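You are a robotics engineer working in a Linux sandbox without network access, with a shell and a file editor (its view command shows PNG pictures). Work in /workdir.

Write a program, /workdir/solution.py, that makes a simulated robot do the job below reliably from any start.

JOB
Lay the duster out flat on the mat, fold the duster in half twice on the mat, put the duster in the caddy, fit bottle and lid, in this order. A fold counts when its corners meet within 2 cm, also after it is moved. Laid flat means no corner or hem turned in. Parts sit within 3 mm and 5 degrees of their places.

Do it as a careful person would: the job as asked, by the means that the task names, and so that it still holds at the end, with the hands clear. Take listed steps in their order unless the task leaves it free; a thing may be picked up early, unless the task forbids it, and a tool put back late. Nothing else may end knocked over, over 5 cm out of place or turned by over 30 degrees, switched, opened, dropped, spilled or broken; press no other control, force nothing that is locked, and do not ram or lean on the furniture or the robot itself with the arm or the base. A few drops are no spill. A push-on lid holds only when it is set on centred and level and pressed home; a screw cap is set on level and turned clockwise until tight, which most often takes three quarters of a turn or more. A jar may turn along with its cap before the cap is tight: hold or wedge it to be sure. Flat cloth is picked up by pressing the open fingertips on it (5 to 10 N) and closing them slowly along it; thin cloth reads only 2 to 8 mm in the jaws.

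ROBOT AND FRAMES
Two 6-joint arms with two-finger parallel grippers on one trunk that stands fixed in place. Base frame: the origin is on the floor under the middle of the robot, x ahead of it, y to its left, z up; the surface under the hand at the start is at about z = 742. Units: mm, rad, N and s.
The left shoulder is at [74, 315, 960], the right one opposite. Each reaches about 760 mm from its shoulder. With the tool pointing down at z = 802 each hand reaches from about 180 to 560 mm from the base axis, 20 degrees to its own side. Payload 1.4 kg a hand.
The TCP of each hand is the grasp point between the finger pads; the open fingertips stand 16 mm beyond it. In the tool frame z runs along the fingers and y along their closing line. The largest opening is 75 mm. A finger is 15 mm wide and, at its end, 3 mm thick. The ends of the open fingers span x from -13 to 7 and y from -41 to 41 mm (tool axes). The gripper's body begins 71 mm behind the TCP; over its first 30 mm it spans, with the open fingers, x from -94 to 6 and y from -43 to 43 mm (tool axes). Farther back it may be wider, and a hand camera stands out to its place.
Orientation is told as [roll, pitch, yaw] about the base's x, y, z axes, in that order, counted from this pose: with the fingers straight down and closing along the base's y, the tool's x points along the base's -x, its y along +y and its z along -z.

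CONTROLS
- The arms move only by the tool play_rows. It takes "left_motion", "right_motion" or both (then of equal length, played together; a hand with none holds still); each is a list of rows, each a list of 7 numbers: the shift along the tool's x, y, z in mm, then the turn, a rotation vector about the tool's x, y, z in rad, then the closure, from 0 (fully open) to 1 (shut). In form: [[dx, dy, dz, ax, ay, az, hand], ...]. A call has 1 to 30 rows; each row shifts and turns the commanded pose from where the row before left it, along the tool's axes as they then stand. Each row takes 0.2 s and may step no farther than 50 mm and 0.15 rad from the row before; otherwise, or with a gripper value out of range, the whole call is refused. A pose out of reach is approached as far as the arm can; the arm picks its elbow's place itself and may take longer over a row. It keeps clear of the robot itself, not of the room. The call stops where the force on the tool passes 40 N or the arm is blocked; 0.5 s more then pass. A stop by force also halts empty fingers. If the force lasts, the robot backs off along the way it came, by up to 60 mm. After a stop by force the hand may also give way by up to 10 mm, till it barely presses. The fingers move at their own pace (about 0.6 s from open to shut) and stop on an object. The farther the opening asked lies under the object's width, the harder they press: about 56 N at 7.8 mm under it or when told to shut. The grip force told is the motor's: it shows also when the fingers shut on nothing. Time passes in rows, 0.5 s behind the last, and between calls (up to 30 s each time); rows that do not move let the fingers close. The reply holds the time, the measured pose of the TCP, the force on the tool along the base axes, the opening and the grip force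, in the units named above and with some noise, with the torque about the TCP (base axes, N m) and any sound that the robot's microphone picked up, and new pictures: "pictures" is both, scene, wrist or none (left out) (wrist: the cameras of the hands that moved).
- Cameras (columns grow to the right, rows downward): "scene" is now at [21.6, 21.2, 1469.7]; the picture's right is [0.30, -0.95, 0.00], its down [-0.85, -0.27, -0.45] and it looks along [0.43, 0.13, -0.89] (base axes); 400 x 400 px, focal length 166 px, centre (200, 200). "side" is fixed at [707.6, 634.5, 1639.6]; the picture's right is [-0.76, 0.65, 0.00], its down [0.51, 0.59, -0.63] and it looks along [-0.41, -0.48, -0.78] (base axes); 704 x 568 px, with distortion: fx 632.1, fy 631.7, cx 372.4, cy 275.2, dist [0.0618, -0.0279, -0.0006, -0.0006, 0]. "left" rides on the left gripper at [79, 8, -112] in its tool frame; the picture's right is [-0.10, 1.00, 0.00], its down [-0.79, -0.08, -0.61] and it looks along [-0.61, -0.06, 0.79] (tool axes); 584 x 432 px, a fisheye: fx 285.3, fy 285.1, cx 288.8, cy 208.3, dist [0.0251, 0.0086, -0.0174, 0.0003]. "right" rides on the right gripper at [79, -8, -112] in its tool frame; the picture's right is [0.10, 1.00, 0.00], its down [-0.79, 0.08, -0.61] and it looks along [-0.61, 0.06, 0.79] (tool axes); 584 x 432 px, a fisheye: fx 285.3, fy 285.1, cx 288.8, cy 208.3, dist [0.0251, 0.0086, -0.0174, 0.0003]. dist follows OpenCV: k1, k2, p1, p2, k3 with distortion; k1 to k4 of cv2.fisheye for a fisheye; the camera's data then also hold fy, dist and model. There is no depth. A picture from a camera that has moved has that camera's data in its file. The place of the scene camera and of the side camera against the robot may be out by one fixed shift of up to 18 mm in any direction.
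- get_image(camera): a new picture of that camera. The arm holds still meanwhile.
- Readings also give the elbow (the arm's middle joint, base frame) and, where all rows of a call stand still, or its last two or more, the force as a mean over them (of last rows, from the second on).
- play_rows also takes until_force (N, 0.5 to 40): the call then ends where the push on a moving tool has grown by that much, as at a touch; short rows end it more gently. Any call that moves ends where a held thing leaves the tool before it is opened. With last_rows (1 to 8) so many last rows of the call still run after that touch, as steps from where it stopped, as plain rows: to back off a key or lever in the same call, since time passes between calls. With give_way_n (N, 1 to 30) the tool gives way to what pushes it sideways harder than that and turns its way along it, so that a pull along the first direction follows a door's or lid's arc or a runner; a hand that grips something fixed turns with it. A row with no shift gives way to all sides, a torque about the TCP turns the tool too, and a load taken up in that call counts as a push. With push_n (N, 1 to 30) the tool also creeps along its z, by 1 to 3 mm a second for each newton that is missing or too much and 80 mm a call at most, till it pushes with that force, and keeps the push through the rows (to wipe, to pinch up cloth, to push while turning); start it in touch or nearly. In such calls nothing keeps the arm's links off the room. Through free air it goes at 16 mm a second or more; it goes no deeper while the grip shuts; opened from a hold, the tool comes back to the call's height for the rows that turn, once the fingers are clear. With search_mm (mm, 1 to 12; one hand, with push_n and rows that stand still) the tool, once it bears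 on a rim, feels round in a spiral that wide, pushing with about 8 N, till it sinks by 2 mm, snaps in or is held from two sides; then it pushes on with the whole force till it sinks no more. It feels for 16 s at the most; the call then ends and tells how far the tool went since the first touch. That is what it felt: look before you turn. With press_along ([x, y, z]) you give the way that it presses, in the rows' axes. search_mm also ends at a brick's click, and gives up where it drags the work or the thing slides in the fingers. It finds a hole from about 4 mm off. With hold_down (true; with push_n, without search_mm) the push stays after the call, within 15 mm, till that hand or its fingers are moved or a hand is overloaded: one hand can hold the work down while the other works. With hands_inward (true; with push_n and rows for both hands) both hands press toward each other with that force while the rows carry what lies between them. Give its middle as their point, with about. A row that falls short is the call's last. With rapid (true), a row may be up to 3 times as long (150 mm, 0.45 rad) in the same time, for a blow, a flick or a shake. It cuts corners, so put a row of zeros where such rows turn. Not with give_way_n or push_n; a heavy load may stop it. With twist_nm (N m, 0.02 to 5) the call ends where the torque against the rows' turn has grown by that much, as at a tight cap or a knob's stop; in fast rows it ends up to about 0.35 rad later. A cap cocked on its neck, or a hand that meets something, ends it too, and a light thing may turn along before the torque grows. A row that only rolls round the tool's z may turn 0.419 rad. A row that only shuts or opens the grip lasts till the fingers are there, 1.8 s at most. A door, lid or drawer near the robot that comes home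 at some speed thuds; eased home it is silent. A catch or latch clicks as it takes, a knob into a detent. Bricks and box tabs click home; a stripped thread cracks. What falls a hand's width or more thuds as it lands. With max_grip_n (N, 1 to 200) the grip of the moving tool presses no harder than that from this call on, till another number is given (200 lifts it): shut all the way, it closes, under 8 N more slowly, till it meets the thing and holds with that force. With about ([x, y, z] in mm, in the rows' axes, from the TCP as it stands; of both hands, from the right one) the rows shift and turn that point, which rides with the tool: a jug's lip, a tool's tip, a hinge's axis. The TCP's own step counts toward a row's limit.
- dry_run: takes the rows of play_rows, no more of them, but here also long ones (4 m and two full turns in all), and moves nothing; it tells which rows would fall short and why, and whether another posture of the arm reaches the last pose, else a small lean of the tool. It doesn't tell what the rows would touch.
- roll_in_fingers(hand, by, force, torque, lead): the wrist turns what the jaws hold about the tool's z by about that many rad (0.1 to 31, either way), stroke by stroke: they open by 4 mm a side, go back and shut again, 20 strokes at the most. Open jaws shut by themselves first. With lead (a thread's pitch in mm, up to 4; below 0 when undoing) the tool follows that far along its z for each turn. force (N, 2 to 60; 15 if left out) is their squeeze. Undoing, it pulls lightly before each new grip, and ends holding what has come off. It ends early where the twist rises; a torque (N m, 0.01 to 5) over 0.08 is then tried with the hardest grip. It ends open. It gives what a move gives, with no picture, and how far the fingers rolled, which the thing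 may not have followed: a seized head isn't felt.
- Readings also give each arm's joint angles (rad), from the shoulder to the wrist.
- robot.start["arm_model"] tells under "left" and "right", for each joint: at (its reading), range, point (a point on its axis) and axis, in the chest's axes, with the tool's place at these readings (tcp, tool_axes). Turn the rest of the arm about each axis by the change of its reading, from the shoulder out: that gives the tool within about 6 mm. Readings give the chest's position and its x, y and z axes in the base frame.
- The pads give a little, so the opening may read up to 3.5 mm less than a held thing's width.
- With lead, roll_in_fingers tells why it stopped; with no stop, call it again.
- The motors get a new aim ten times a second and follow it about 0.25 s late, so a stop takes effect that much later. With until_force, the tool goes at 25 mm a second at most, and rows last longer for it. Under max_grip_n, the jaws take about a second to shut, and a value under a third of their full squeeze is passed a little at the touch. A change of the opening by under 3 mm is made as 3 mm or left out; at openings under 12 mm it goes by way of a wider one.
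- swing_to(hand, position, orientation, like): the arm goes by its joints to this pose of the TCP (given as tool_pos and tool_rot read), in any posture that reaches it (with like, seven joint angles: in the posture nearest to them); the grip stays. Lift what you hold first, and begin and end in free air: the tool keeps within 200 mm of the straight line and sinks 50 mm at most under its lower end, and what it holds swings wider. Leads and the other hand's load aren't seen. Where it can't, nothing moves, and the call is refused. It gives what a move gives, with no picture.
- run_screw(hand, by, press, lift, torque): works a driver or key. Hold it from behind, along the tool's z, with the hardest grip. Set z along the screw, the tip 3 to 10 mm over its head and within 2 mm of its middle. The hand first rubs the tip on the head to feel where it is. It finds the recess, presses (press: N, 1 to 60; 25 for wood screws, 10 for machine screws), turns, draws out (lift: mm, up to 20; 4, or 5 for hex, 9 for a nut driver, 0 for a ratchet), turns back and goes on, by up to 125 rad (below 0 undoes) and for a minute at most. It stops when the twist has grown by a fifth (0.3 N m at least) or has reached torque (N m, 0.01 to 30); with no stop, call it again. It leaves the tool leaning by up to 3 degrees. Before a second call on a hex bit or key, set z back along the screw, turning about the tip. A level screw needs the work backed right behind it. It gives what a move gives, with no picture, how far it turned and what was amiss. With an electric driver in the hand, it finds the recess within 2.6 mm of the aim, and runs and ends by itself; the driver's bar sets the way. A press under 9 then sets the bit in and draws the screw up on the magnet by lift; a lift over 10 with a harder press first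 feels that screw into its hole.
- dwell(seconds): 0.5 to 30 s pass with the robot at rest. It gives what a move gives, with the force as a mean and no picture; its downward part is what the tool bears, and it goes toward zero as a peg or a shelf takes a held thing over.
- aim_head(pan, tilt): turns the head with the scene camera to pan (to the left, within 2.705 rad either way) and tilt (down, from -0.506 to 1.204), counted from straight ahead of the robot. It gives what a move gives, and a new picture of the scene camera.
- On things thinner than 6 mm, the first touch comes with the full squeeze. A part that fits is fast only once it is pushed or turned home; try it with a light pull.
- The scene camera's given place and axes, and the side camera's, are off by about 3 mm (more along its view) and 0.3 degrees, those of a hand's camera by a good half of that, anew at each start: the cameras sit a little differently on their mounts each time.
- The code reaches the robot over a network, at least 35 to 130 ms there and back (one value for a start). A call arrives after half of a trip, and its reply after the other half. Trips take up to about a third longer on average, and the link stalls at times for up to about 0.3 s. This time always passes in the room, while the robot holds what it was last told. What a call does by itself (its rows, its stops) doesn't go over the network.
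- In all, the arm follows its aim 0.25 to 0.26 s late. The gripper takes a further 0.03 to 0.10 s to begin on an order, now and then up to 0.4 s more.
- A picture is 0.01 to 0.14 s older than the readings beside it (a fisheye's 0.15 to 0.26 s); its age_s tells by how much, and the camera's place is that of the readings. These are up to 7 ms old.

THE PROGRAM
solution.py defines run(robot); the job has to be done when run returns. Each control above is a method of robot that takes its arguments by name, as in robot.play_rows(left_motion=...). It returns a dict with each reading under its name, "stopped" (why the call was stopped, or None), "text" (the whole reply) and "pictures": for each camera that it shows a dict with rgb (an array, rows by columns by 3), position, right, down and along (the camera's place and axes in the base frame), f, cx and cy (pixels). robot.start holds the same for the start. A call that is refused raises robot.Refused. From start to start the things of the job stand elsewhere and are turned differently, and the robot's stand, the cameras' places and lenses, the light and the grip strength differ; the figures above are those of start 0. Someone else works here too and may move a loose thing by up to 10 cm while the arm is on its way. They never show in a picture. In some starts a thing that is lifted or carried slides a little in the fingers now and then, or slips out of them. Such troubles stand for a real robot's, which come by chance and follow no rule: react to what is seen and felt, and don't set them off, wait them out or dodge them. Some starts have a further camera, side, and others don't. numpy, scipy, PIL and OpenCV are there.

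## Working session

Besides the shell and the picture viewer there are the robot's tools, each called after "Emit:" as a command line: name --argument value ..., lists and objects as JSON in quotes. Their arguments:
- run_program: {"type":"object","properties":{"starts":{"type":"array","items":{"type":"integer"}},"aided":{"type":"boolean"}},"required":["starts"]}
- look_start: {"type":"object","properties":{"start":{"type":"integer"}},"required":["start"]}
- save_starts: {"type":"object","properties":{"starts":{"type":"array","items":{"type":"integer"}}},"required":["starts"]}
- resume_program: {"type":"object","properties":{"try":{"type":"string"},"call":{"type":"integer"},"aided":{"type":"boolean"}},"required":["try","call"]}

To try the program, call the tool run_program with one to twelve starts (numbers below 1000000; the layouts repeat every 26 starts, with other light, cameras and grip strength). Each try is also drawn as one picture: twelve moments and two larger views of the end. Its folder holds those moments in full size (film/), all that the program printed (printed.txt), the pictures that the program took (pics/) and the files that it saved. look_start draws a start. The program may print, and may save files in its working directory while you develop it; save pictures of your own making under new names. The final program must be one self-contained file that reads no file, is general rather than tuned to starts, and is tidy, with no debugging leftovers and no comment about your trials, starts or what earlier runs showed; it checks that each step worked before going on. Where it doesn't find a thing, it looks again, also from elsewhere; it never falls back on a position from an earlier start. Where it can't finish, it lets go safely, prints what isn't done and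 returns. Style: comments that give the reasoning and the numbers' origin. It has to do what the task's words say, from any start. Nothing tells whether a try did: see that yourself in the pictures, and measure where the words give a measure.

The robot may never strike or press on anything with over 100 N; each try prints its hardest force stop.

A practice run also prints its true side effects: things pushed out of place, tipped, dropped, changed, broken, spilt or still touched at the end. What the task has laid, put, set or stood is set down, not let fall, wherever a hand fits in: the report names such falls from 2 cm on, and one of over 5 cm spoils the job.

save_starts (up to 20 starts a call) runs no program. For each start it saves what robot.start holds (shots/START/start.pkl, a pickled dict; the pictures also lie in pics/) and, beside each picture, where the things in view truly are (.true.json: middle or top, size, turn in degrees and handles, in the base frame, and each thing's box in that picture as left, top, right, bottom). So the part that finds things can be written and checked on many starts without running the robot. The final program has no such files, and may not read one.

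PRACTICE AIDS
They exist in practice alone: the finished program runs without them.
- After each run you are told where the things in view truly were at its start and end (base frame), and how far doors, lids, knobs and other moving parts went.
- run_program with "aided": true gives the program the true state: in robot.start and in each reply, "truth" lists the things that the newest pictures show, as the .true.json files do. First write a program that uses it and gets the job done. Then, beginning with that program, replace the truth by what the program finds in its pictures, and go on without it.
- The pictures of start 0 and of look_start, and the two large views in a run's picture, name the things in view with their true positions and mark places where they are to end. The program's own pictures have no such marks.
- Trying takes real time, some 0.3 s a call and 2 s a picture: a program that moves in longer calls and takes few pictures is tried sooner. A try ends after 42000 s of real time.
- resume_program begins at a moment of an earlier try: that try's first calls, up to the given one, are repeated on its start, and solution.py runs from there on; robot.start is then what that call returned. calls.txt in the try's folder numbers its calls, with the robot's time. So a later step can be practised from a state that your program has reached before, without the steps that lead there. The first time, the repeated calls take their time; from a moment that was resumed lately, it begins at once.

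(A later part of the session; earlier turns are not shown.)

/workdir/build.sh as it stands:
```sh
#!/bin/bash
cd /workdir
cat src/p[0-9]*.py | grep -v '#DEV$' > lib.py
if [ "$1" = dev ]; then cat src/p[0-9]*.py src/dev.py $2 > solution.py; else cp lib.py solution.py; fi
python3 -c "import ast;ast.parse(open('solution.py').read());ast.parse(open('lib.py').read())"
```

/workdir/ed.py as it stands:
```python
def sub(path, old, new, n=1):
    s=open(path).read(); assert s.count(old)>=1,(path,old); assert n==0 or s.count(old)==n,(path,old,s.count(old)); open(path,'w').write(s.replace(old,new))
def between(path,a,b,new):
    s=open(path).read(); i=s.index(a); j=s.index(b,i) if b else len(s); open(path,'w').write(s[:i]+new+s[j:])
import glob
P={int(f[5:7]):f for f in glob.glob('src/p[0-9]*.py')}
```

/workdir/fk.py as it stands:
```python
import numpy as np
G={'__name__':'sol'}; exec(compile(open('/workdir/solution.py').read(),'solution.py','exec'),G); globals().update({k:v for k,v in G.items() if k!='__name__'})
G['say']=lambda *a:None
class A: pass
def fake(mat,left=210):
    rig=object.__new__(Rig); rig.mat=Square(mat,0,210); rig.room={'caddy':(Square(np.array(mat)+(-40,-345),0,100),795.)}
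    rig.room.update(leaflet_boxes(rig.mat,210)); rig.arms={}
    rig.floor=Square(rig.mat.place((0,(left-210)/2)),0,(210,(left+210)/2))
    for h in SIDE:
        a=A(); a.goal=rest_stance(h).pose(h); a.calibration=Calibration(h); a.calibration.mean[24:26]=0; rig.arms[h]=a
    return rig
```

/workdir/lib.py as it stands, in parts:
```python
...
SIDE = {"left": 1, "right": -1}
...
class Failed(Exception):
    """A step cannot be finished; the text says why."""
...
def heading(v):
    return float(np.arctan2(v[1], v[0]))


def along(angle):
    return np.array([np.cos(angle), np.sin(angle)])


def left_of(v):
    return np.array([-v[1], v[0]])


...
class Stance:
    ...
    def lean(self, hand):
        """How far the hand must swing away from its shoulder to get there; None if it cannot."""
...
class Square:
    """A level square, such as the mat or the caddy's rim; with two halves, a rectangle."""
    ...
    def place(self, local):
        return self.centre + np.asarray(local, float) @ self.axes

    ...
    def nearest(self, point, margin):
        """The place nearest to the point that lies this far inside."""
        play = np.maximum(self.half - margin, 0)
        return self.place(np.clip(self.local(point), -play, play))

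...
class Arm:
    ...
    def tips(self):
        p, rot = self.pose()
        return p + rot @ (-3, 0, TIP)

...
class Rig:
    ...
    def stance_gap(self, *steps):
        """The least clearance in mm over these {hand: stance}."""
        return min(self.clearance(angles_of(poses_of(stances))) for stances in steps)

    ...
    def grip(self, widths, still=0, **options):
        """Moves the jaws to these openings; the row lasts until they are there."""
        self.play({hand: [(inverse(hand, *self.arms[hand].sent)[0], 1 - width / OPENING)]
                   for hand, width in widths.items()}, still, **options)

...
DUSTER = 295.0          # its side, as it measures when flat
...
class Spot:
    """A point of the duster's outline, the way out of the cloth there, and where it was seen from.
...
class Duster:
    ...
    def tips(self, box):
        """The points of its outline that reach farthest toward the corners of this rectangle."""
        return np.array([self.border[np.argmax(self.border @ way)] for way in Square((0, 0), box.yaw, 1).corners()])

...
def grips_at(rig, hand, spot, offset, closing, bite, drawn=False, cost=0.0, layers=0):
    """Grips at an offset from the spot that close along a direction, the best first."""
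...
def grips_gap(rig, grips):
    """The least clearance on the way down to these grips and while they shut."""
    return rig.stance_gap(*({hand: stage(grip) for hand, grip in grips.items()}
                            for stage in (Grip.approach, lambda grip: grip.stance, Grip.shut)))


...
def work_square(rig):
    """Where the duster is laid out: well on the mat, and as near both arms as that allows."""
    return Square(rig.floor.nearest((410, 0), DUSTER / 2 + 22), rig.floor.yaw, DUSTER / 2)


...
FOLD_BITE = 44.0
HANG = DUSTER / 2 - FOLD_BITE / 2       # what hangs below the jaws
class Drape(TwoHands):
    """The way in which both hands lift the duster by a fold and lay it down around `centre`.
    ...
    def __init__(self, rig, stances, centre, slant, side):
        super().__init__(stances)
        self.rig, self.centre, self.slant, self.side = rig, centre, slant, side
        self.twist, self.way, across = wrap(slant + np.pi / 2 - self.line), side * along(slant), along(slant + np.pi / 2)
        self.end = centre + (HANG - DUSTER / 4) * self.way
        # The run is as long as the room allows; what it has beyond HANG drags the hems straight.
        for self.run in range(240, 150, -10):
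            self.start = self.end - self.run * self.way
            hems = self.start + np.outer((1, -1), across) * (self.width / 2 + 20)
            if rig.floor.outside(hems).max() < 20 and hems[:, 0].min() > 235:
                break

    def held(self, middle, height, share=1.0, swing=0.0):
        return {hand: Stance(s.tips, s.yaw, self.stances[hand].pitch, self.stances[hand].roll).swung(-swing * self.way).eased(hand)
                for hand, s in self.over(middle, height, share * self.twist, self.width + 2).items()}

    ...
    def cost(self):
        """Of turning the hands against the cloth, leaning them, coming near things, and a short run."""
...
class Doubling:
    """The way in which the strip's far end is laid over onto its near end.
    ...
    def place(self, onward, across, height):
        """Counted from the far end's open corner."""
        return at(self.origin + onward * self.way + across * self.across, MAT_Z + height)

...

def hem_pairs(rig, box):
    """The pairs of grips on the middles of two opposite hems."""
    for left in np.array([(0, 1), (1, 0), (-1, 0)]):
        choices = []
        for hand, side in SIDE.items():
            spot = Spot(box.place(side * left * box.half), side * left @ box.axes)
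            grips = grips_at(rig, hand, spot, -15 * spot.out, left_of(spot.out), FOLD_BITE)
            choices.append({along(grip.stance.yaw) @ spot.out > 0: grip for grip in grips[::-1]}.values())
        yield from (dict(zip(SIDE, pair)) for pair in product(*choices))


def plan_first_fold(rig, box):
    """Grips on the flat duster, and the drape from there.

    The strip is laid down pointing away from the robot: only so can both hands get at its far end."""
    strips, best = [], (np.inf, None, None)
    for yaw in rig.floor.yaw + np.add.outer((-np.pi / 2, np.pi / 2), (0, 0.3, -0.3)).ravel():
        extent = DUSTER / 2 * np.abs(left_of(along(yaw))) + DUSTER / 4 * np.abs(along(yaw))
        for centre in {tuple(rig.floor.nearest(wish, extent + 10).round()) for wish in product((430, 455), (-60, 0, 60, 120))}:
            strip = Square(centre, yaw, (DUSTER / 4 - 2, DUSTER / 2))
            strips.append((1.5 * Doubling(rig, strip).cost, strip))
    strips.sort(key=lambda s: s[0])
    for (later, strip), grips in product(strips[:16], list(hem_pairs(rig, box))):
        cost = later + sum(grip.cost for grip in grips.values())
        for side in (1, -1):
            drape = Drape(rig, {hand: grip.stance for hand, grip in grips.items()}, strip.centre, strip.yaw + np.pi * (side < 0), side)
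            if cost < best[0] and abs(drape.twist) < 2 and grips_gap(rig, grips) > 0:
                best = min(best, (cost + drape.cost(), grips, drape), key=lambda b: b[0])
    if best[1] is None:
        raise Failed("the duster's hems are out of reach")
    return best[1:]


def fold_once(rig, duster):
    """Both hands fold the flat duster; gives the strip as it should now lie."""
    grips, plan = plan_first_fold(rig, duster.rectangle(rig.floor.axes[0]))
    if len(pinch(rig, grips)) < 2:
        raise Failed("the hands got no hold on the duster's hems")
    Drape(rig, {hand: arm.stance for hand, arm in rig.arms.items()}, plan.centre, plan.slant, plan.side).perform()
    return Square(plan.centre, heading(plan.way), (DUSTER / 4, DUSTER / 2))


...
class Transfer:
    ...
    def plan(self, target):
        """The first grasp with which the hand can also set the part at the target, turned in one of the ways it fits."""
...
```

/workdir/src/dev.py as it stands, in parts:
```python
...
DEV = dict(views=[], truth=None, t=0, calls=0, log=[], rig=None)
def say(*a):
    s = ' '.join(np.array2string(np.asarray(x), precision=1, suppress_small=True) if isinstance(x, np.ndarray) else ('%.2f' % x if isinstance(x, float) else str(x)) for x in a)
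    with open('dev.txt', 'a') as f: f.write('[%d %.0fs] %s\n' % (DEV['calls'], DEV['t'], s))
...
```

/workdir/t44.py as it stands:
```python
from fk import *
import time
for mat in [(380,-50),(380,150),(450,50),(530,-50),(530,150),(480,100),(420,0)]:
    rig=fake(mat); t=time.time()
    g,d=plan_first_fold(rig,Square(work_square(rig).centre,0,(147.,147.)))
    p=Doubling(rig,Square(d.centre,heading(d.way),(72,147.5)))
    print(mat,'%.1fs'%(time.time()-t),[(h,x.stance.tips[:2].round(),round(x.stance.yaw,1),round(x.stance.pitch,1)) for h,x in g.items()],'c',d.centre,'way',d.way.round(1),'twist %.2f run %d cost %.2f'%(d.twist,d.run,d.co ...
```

```bash
cd /workdir; cat > t45.py <<'E'
from fk import *
import sys
mat=tuple(map(int,sys.argv[1:3])); rig=fake(mat); box=Square(work_square(rig).centre,0,(147.,147.))
pairs=list(hem_pairs(rig,box))
for g in pairs: print([(x.stance.tips[:2].round().tolist(),round(x.stance.yaw,1),round(x.stance.pitch,1),round(float(x.cost),2)) for x in g.values()],round(grips_gap(rig,g)))
res=[]
for yaw in np.add.outer((-np.pi / 2, np.pi / 2), (0, 0.3, -0.3,.55,-.55)).ravel():
    extent = DUSTER / 2 * np.abs(left_of(along(yaw))) + DUSTER / 4 * np.abs(along(yaw))
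    for centre in {tuple(rig.floor.nearest(wish, extent + 10).round()) for wish in product((430, 455), (-60, 0, 60, 120))}:
        strip=Square(centre,yaw,(72,147.5)); dc=Doubling(rig,strip).cost
        if dc>3: continue
        for k,g in enumerate(pairs):
            for side in (1,-1):
                d=Drape(rig,{h:x.stance for h,x in g.items()},centre,yaw+np.pi*(side<0),side)
                if abs(d.twist)<2:
                    c=d.cost(); st=[d.held(d.start,HANG+30),d.held(d.end+30*d.way,13)]
                    res.append((1.5*dc+c+sum(x.cost for x in g.values()),dc,c,k,np.round(centre).tolist(),round(yaw,2),round(d.twist,2),d.run,[[(None if s.lean(h) is None else round(float(s.lean(h)),1),round(s.yaw-d.stances[h].yaw-d.twist,1)) for h,s in x.items()] for x in st],[round(rig.stance_gap(x)) if c<99 else 0 for x in st]))
res.sort(key=lambda r:r[0])
for r in res[:6]+[r for r in res if abs(r[6])<.7][:4]: print('%.2f dbl %.2f drape %.2f'%r[:3],*r[3:])
E
for m in "380 -50" "530 150" "480 100"; do python3 t45.py $m | sed 's/np.float64//g'; done
```

```text
[([410.0, 122.0], -1.6, -0.0, 0.0), ([410.0, -142.0], -1.4, -0.0, 0.49)] 33
[([410.0, 122.0], -1.6, -0.0, 0.0), ([410.0, -142.0], 1.6, -0.0, 0.0)] 18
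[([410.0, 122.0], 1.3, -0.0, 0.6), ([410.0, -142.0], -1.4, -0.0, 0.49)] 11
[([410.0, 122.0], 1.3, -0.0, 0.6), ([410.0, -142.0], 1.6, -0.0, 0.0)] 33
[([547.0, -10.0], 0.0, 0.5, 0.4), ([275.0, -10.0], 0.0, -0.1, 0.08)] -48
[([547.0, -10.0], 0.0, 0.5, 0.4), ([278.0, -10.0], 2.7, -0.0, 1.04)] -10
[([278.0, -9.0], -2.8, -0.0, 0.96), ([547.0, -10.0], 0.0, 0.4, 0.32)] -3
[([275.0, -10.0], -0.0, -0.1, 0.08), ([547.0, -10.0], 0.0, 0.4, 0.32)] -38
3.80 dbl 1.31 drape 1.44 7 [417.0, 0.0] -1.87 -0.3 190 [[(0.0, (0.0)), (0.5, (-0.0))], [(0.0, (0.0)), (0.0, (-0.0))]] [-4, 1]
3.99 dbl 1.34 drape 1.58 7 [417.0, 36.0] -1.87 -0.3 160 [[(0.0, (0.0)), (0.5, (-0.0))], [(0.0, (0.0)), (0.0, (-0.0))]] [-3, 4]
4.40 dbl 1.95 drape 1.07 7 [416.0, -60.0] -2.12 -0.55 160 [[(0.0, (0.0)), (0.3, (-0.0))], [(0.0, (0.0)), (0.0, (-0.0))]] [1, 4]
4.53 dbl 1.75 drape 1.43 4 [416.0, -60.0] 2.12 0.55 160 [[(0.5, (-0.0)), (0.0, (-0.0))], [(0.0, (-0.0)), (0.0, (-0.0))]] [0, -1]
4.54 dbl 1.94 drape 1.22 7 [416.0, 10.0] -2.12 -0.55 160 [[(0.0, (0.0)), (0.4, (0.0))], [(0.0, (0.0)), (0.0, (-0.0))]] [5, 4]
4.60 dbl 2.00 drape 1.20 7 [416.0, 0.0] -2.12 -0.55 160 [[(0.0, (0.0)), (0.4, (-0.0))], [(0.0, (0.0)), (0.0, (0.0))]] [4, 4]
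3.80 dbl 1.31 drape 1.44 7 [417.0, 0.0] -1.87 -0.3 190 [[(0.0, (0.0)), (0.5, (-0.0))], [(0.0, (0.0)), (0.0, (-0.0))]] [-4, 1]
3.99 dbl 1.34 drape 1.58 7 [417.0, 36.0] -1.87 -0.3 160 [[(0.0, (0.0)), (0.5, (-0.0))], [(0.0, (0.0)), (0.0, (-0.0))]] [-3, 4]
4.40 dbl 1.95 drape 1.07 7 [416.0, -60.0] -2.12 -0.55 160 [[(0.0, (0.0)), (0.3, (-0.0))], [(0.0, (0.0)), (0.0, (-0.0))]] [1, 4]
4.53 dbl 1.75 drape 1.43 4 [416.0, -60.0] 2.12 0.55 160 [[(0.5, (-0.0)), (0.0, (-0.0))], [(0.0, (-0.0)), (0.0, (-0.0))]] [0, -1]
[([490.0, 242.0], -1.6, -0.0, 0.0), ([490.0, -22.0], -1.2, -0.0, 0.86)] 9
[([490.0, 242.0], -1.6, -0.0, 0.0), ([490.0, -18.0], 1.6, 0.2, 0.16)] 33
[([490.0, 242.0], 1.6, -0.0, 0.0), ([490.0, -22.0], -1.2, -0.0, 0.86)] 9
[([490.0, 242.0], 1.6, -0.0, 0.0), ([490.0, -18.0], 1.6, 0.2, 0.16)] 33
[([626.0, 110.0], -0.0, 0.6, 0.48), ([362.0, 110.0], -0.0, 0.2, 0.16)] -52
[([626.0, 110.0], -0.0, 0.6, 0.48), ([358.0, 110.0], 2.7, -0.0, 1.0)] -63
4.46 dbl 1.65 drape 1.83 3 [493.0, 64.0] 1.87 -1.27 160 [[(0.8, (0.0)), (0.0, (0.0))], [(0.2, (0.0)), (0.0, (0.0))]] [41, 2]
4.67 dbl 2.12 drape 1.33 3 [494.0, 120.0] 2.12 -1.02 190 [[(0.8, (0.0)), (0.0, (0.0))], [(0.1, (0.0)), (0.0, (0.0))]] [45, 23]
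4.73 dbl 1.99 drape 1.59 3 [494.0, 90.0] 2.12 -1.02 160 [[(0.7, (0.0)), (0.0, (0.0))], [(0.1, (0.0)), (0.0, (0.0))]] [44, 33]
5.09 dbl 1.99 drape 1.47 4 [494.0, 90.0] 2.12 0.55 160 [[(0.4, (0.0)), (0.0, (0.0))], [(0.0, (0.0)), (0.0, (0.0))]] [5, -3]
5.36 dbl 1.79 drape 2.52 3 [493.0, 120.0] 1.87 -1.27 210 [[(0.8, (0.0)), (0.0, (0.0))], [(0.2, (0.0)), (0.1, (0.0))]] [41, -11]
5.38 dbl 2.12 drape 1.56 4 [494.0, 120.0] 2.12 0.55 190 [[(0.4, (0.0)), (0.0, (0.0))], [(0.0, (0.0)), (0.0, (0.0))]] [7, -7]
5.09 dbl 1.99 drape 1.47 4 [494.0, 90.0] 2.12 0.55 160 [[(0.4, (0.0)), (0.0, (0.0))], [(0.0, (0.0)), (0.0, (0.0))]] [5, -3]
5.38 dbl 2.12 drape 1.56 4 [494.0, 120.0] 2.12 0.55 190 [[(0.4, (0.0)), (0.0, (0.0))], [(0.0, (0.0)), (0.0, (0.0))]] [7, -7]
7.94 dbl 1.99 drape 3.48 5 [494.0, 90.0] 2.12 0.55 160 [[(0.4, (0.0)), (0.0, (-0.9))], [(0.0, (0.0)), (0.0, (-0.5))]] [-8, 25]
8.02 dbl 1.79 drape 4.70 4 [493.0, 120.0] 1.87 0.3 210 [[(0.4, (0.0)), (0.0, (0.0))], [(0.0, (0.0)), (0.0, (0.0))]] [-23, -17]
[([440.0, 192.0], -1.6, -0.0, 0.0), ([440.0, -72.0], -1.3, -0.0, 0.78)] 9
[([440.0, 192.0], -1.6, -0.0, 0.0), ([440.0, -72.0], 1.6, -0.0, 0.0)] 24
[([440.0, 192.0], 1.5, -0.0, 0.12), ([440.0, -72.0], -1.3, -0.0, 0.78)] 9
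[([440.0, 192.0], 1.5, -0.0, 0.12), ([440.0, -72.0], 1.6, -0.0, 0.0)] 33
[([576.0, 60.0], 0.0, 0.4, 0.32), ([308.0, 60.0], -0.0, -0.0, 0.0)] -45
[([576.0, 60.0], 0.0, 0.4, 0.32), ([308.0, 60.0], 2.8, -0.0, 0.93)] -25
[([308.0, 60.0], -2.6, -0.0, 1.43), ([576.0, 60.0], 0.0, 0.8, 0.64)] -54
[([308.0, 60.0], -0.0, -0.0, 0.0), ([576.0, 60.0], 0.0, 0.8, 0.64)] -68
3.45 dbl 1.41 drape 1.21 3 [443.0, 60.0] 1.87 -1.27 200 [[(0.7, (-0.0)), (0.0, (0.0))], [(0.1, (-0.0)), (0.0, (0.0))]] [30, 4]
3.52 dbl 1.79 drape 0.51 4 [444.0, 120.0] 2.12 0.55 240 [[(0.5, (0.0)), (0.0, (0.0))], [(0.0, (0.0)), (0.0, (0.0))]] [16, 12]
3.55 dbl 1.79 drape 0.74 3 [444.0, 120.0] 2.12 -1.02 240 [[(0.7, (-0.0)), (0.0, (0.0))], [(0.0, (-0.0)), (0.0, (0.0))]] [36, 18]
3.62 dbl 1.47 drape 1.30 3 [455.0, 60.0] 1.87 -1.27 200 [[(0.8, (-0.0)), (0.0, (0.0))], [(0.1, (-0.0)), (0.0, (0.0))]] [31, 4]
3.64 dbl 1.85 drape 0.55 4 [455.0, 120.0] 2.12 0.55 240 [[(0.6, (0.0)), (0.0, (0.0))], [(0.0, (0.0)), (0.0, (0.0))]] [14, 12]
3.68 dbl 1.85 drape 0.78 3 [455.0, 120.0] 2.12 -1.02 240 [[(0.8, (-0.0)), (0.0, (0.0))], [(0.0, (-0.0)), (0.0, (0.0))]] [38, 20]
3.52 dbl 1.79 drape 0.51 4 [444.0, 120.0] 2.12 0.55 240 [[(0.5, (0.0)), (0.0, (0.0))], [(0.0, (0.0)), (0.0, (0.0))]] [16, 12]
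3.64 dbl 1.85 drape 0.55 4 [455.0, 120.0] 2.12 0.55 240 [[(0.6, (0.0)), (0.0, (0.0))], [(0.0, (0.0)), (0.0, (0.0))]] [14, 12]
3.76 dbl 1.35 drape 1.42 4 [443.0, 14.0] 1.87 0.3 160 [[(0.5, (0.0)), (0.0, (0.0))], [(0.0, (0.0)), (0.0, (0.0))]] [-2, 5]
3.81 dbl 1.40 drape 1.40 4 [455.0, 14.0] 1.87 0.3 160 [[(0.5, (0.0)), (0.0, (0.0))], [(0.0, (-0.0)), (0.0, (0.0))]] [-1, 2]
```

```bash
cd /workdir; python3 - <<'E'
from ed import *
f=P[9]
between(f,'def hem_pairs(','def fold_once(','''def plan_first_fold(rig, box):
    """Grips on the middles of the side hems, and the drape from there.

    The strip is laid down pointing away from the robot: only so can both hands get at its far end."""
    choices, plans, best = [], [], (np.inf, None, None)
    for hand, side in SIDE.items():
        spot = Spot(box.place((0, side * box.half[1])), side * box.axes[1])
        grips = grips_at(rig, hand, spot, -15 * spot.out, box.axes[0], FOLD_BITE)
        choices.append({grip.stance.yaw > 0: grip for grip in grips[::-1]}.values())   # the best that faces each way
    for slant in rig.floor.yaw + np.array([-1.27, -1.12, -0.97, 0.97, 1.12, 1.27]):
        extent = DUSTER / 2 * np.abs(left_of(along(slant))) + DUSTER / 4 * np.abs(along(slant))
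        for centre in {tuple(rig.floor.nearest(wish, extent + 10).round()) for wish in product((425, 455), (-50, 0, 50, 110))}:
            for left, right, side in product(*choices, (1, -1)):
                drape = Drape(rig, {"left": left.stance, "right": right.stance}, np.array(centre), slant, side)
                plans.append((left.cost + right.cost + drape.cost(), {"left": left, "right": right}, drape))
    for cost, grips, drape in sorted(plans, key=lambda plan: plan[0]):
        if cost + 1.2 < best[0]:    # no second fold comes cheaper than that
            best = min(best, (cost + 1.3 * Doubling(rig, drape.strip).cost, grips, drape), key=lambda b: b[0])
    if best[1] is None:
        raise Failed("the duster's hems are out of reach")
    say('plan', float(best[0]), [(h, g.stance.tips, round(g.stance.yaw, 2), round(g.stance.pitch, 1)) for h, g in best[1].items()]) #DEV
    return best[1:]


''')
sub(f,'''    return Square(plan.centre, heading(plan.way), (DUSTER / 4, DUSTER / 2))
''','''    return plan.strip
''')
sub(f,'''        self.end = centre + (HANG - DUSTER / 4) * self.way
''','''        self.end = centre + (HANG - DUSTER / 4) * self.way
        self.strip = Square(centre, heading(self.way), (DUSTER / 4 - 2, DUSTER / 2))
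''')
E
./build.sh; python3 t44.py | sed 's/np.float64//g;s/array//g'
```

```text
(380, -50) 2.8s [('left', ([410., 122.]), 1.3, -0.0), ('right', ([ 410., -142.]), 1.6, -0.0)] c [415. -50.] way [ 0.4 -0.9] twist -1.12 run 160 cost 1.42 | dbl 1.99 (0.45, 0.45, 0.1) grip 1.69 astride 0.00 watch 0.00
(380, 150) 1.6s [('left', ([410., 242.]), -1.6, -0.0), ('right', ([410., -22.]), -1.1, -0.0)] c [417. 110.] way [0.3 1. ] twist 1.27 run 170 cost 1.77 | dbl 1.28 (0.45, 0.45, 0.25) grip 0.98 astride 0.15 watch 0.00
(450, 50) 10.6s [('left', ([410., 142.]), -1.6, -0.0), ('right', ([ 410., -122.]), 1.6, -0.0)] c [425.   0.] way [-0.6 -0.8] twist 0.97 run 240 cost 1.33 | dbl 1.61 (0.3, 0.6, 0.25) grip 0.36 astride 0.95 watch 0.05
(530, -50) 4.3s [('left', ([490., 122.]), -1.6, -0.0), ('right', ([ 490., -142.]), -1.4, -0.0)] c [495. -50.] way [-0.4 -0.9] twist 1.12 run 230 cost 1.35 | dbl 1.68 (0.45, 0.6, 0.4) grip 0.36 astride 1.17 watch 0.29
(530, 150) 2.0s [('left', ([490., 242.]), 1.6, -0.0), ('right', ([490., -18.]), 1.6, 0.2)] c [495. 110.] way [-0.4  0.9] twist -1.12 run 190 cost 1.43 | dbl 1.95 (0.45, 0.45, 0.25) grip 0.48 astride 1.32 watch 0.31
(480, 100) 7.6s [('left', ([440., 192.]), 1.5, -0.0), ('right', ([440., -72.]), 1.6, -0.0)] c [445. 110.] way [-0.4  0.9] twist -1.12 run 240 cost 0.77 | dbl 1.66 (0.6, 0.45, 0.4) grip 0.48 astride 1.03 watch 0.21
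(420, 0) 11.4s [('left', ([410., 132.]), -1.6, -0.0), ('right', ([ 410., -132.]), 1.6, -0.0)] c [425.   0.] way [-0.6 -0.8] twist 0.97 run 220 cost 1.46 | dbl 1.61 (0.3, 0.6, 0.25) grip 0.36 astride 0.95 watch 0.05
```

```bash
cd /workdir; ls; wc -l src/*; cat build.sh; cat src/dev.py
```

```text
av.py
build.sh
caldata.pkl
cz.py
e1.py
e10.py
e11.py
e12.py
e13.py
e14.py
e2.py
e3.py
e4.py
e5.py
e6.py
e7.py
e8.py
e9.py
ed.py
fk.py
hs.py
hv.py
hw.py
kin.py
ld.py
lib.py
lr.sh
mock.py
mont.py
mot0.py
mres.py
old
pics
q
rr.py
runs
rv.py
shots
show_truth.py
sm.py
solution.py
src
start0
t1.py
t10.py
t11.py
t12.py
t13.py
t14.py
t15.py
t16.py
t17.py
t18.py
t19.py
t2.py
t20.py
t21.py
t22.py
t23.py
t24.py
t25.py
t26.py
t27.py
t28.py
t29.py
t3.py
t30.py
t31.py
t32.py
t33.py
t34.py
t35.py
t36.py
t37.py
t38.py
t39.py
t4.py
t40.py
t41.py
t42.py
t43.py
t44.py
t45.py
t5.py
t6.py
t7.py
t8.py
t9.py
tr.py
v
vis.py
vw.py
vw2.py
   106 src/dev.py
   263 src/p01_geometry.py
   187 src/p02_camera.py
   449 src/p03_arm.py
   125 src/p04_looking.py
   204 src/p05_parts_sight.py
   166 src/p06_cloth_sight.py
   248 src/p07_pinching.py
   372 src/p08_opening.py
   381 src/p09_folding.py
   404 src/p10_parts_work.py
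    10 src/p11_main.py
  2915 total
#!/bin/bash
cd /workdir
cat src/p[0-9]*.py | grep -v '#DEV$' > lib.py
if [ "$1" = dev ]; then cat src/p[0-9]*.py src/dev.py $2 > solution.py; else cp lib.py solution.py; fi
python3 -c "import ast;ast.parse(open('solution.py').read());ast.parse(open('lib.py').read())"


# ---- development only ----
import pickle, os, time
DEV = dict(views=[], truth=None, t=0, calls=0, log=[], rig=None)
def say(*a):
    s = ' '.join(np.array2string(np.asarray(x), precision=1, suppress_small=True) if isinstance(x, np.ndarray) else ('%.2f' % x if isinstance(x, float) else str(x)) for x in a)
    with open('dev.txt', 'a') as f: f.write('[%d %.0fs] %s\n' % (DEV['calls'], DEV['t'], s))
class TimeUp(BaseException): pass
class Spy:
    def __init__(s, robot): s.r = robot; s.start = robot.start; s.Refused = robot.Refused; DEV['truth'] = robot.start.get('truth')
    def __getattr__(s, n):
        f = getattr(s.r, n)
        def g(**k):
            if DEV['t'] > DEV.get('limit', 1e9): raise TimeUp()
            r = f(**k); DEV['calls'] += 1; DEV['t'] = r.get('t', DEV['t'])
            if r.get('truth'):
                old = {t['name'] + ('T' if 'top' in t else ''): t for t in DEV['truth'] or []}
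                old.update({t['name'] + ('T' if 'top' in t else ''): t for t in r['truth']}); DEV['truth'] = list(old.values())
            if r.get('stopped'): say('STOPPED', r['stopped'], '|', r.get('text','')[:0])
            if 'sound' in r.get('text', '') or 'heard' in r.get('text', ''): say('SOUND', [l for l in r['text'].split('\n') if 'sound' in l or 'heard' in l])
            return r
        return g
def truth(name, top=False):
    for t in DEV['truth'] or []:
        if t['name'] == name and ('top' in t) == top: return t
def keep(view, label=''):
    d = {k: (np.packbits(v) if k == 'covered' else v) for k, v in view.__dict__.items() if k not in ('smooth', 'share', 'rgb')}
    os.makedirs('views', exist_ok=True); n = len(DEV['views']); DEV['views'].append(0)
    cv2.imwrite('views/%03d.png' % n, view.rgb[:, :, ::-1])
    pickle.dump((d, label, DEV['truth'], DEV['calls'], DEV['rig'] and DEV['rig'].mat and DEV['rig'].mat.__dict__), open('views/%03d.pkl' % n, 'wb'))
    du = truth('duster')
    say('view', n, label, getattr(view, 'hand', ''), getattr(view, 'support', ''), *([view.surprise * [1, 1, 1, 57, 57, 57]] if hasattr(view, 'surprise') else []), *([np.array(du['own_corners']).astype(int).tolist(), du['lies_open']] if du else []))
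    return view
_look = Rig.look
def _look2(self, hand, *a, **k):
    DEV['rig'] = self
    import sys
    v=_look(self, hand, *a, **k); v.hand=hand; v.width=self.arms[hand].width
    return keep(v, sys._getframe(1).f_code.co_name.replace('<listcomp>','look_at'))
Rig.look = _look2
def side_view(rig, label='side'):
    if 'side' in rig.robot.start['pictures'] or DEV.get('side'): return keep(View(rig.robot.get_image(camera='side')['pictures']['side']), label)
def _flat(o):
    if isinstance(o, Spy): return None
    if type(o).__name__ in globals() and hasattr(o, '__dict__'): return ('__obj__', type(o).__name__, _flat(o.__dict__))
    if isinstance(o, dict): return {k: _flat(v) for k, v in o.items()}
    if isinstance(o, (list, tuple)): return type(o)(_flat(v) for v in o)
    return o
def _unflat(o):
    if isinstance(o, tuple) and len(o) == 3 and isinstance(o[0], str) and o[0] == '__obj__':
        x = object.__new__(globals()[o[1]]); x.__dict__.update(_unflat(o[2])); return x
    if isinstance(o, dict): return {k: _unflat(v) for k, v in o.items()}
    if isinstance(o, (list, tuple)): return type(o)(_unflat(v) for v in o)
    return o
def save_state(obj, name):
    pickle.dump((_flat(obj), DEV['truth']), open('state_%s.pkl' % name, 'wb')); say('STATE', name)
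def load_state(path, robot):
    obj, DEV['truth'] = pickle.load(open(path, 'rb')); obj = _unflat(obj); getattr(obj, 'rig', obj).robot = robot; return obj
try: DEV['var']=int(os.getcwd().split('start')[-1].split('_')[0])
except Exception: DEV['var']=0
def offset(rig):
    return at(rig.mat.centre-np.array(truth('mat',True)['top'][:2]),0)
def own(rig):
    return np.array(truth('duster')['own_corners'])+offset(rig)
def dev_pinch(rig,grips,shifts):
    for h,g in grips.items():
        c=g.spot or Spot(g.stance.tips,None); d=np.linalg.norm(own(rig)[:,:2]-c.tip[:2]-shifts[h][:2],axis=1) if truth('duster') else np.zeros(1)
        say('PINCH',h,type(c).__name__,c.tip,'q',float(getattr(c,'quality',0)),'angle',float(getattr(c,'angle',0)),'own',int(d.argmin()),float(d.min()),'bite',g.bite,'draw',g.draw,'cost',float(g.cost),'yaw',int(np.degrees(wrap(g.stance.yaw))),'pitch',g.stance.pitch,'shift',shifts[h],'err',rig.arms[h].tips()-g.stance.tips-shifts[h],'F',rig.arms[h].force)
def dev_look(rig,hands,label):
    if not DEV.get('looks',1): return
    for h in hands:
        v=View(rig.robot.get_image(camera=h)['pictures'][h]); a=rig.arms[h]; a.calibration.correct(v,a.read,a.q,a.lag(),None); v.hand=h; v.width=a.width
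        keep(v,label); say('  tips',h,a.tips(),'w',a.width)
    if label in ('hang','draped','carried','inside','tent','shaken','unshaken') and not side_view(rig,label+'_side'):
        keep(View(rig.robot.get_image(camera='scene')['pictures']['scene']),label+'_scene')
def gaps(rig):
    c=own(rig); return np.array([np.linalg.norm(c[i]-c[j]) for i,j in ((0,1),(1,2),(2,3),(3,0),(0,2),(1,3))])
def dev_fold(rig,duster,box,stray):
    if 'plan' in DEV and box.half.max()<110 and rig.mat.outside(box.centre)<0: dev_at(DEV['plan'],'after',[])
    say('FOLD size',2*box.half,'at',box.centre,'yaw',box.yaw,'stray',float(stray.min()),float(stray.max()),'spread',duster.spread,*(['gaps',gaps(rig),'top',truth('duster')['top_z'],'open',truth('duster')['lies_open']] if truth('duster') else []))
def dev_part(rig,hand,part):
    rig.look(hand,learn=False); dev_parts(rig)
def dev_parts(rig):
    if truth('caddy'):
        c=Square(truth('caddy',True)['top'],np.radians(truth('caddy',True)['yaw']+90),0)
        say('  TRUE', *[x for n in ('polish bottle','caddy lid') for x in (n,c.local(truth(n)['centre']),truth(n)['foot_top_z'],truth(n)['yaw'],truth(n)['tilt'])],'caddy',truth('caddy')['centre'],truth('caddy')['yaw'])
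def dev_round(rig,duster):
    n=DEV['round']=DEV.get('round',-1)+1
    du=truth('duster')
    say('ROUND',n,'spread',duster.spread,*(['true',du['lies_open'],'top',du['top_z'],'gaps',gaps(rig)] if du else []),'unseen',duster.unseen,[round(float(c.quality),2) for c in duster.corners[:4]])

def dev_at(p,label,hands,*more):
    rig=p.rig; dev_look(rig,hands,'near')
    if label in ('lifted','top','laid') and DEV.get('looks',1): side_view(rig,label+'_side')
    if not truth('duster'): return
    loc=lambda c: np.c_[(c[...,:2]-p.origin)@p.way,(c[...,:2]-p.origin)@p.across,c[...,2]-MAT_Z].round().astype(int).tolist()
    if label=='before': DEV['ids']=np.argsort(own(rig)[:,:2]@p.way); DEV['plan']=p
    ids=DEV['ids']; a,b=rig.arms[p.first],rig.arms[p.second]
    say('AT',label,'moving',ids[:2].tolist(),loc(own(rig)[ids[:2]]),'static',loc(own(rig)[ids[2:]]),'A',loc(a.tips()[None]),'B',loc(b.tips()[None]),'w',a.width,b.width,*[loc(m[None]) if np.shape(m)==(3,) else m for m in more])
def dev_packet(rig,box,label,hands):
    dev_look(rig,hands,'near')
    if DEV.get('looks',1): side_view(rig,label+'_side') or hands or dev_look(rig,['right'],'near')
    if truth('duster'): c=own(rig); say('PK',label,(c-at(c.mean(0),MAT_Z)).round().astype(int).tolist(),'at',c.mean(0)[:2],'max',gaps(rig).max(),'tips',rig.arms['right'].tips(),'w',rig.arms['right'].width)
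LIPS=[dict(bite=44,inner=30,drawn=0,layers=0,hover=8,keep=0,force=0),dict(bite=40,inner=28,drawn=1,layers=4,hover=0,keep=0,force=3),dict(bite=52,inner=40,drawn=1,layers=4,hover=0,keep=0,force=3),dict(bite=54,inner=40,drawn=0,layers=3,hover=2,keep=0,force=0)]
DEV.update(excess=20,stray=20,rake=(28,8),lip=LIPS[0],high=832)
```

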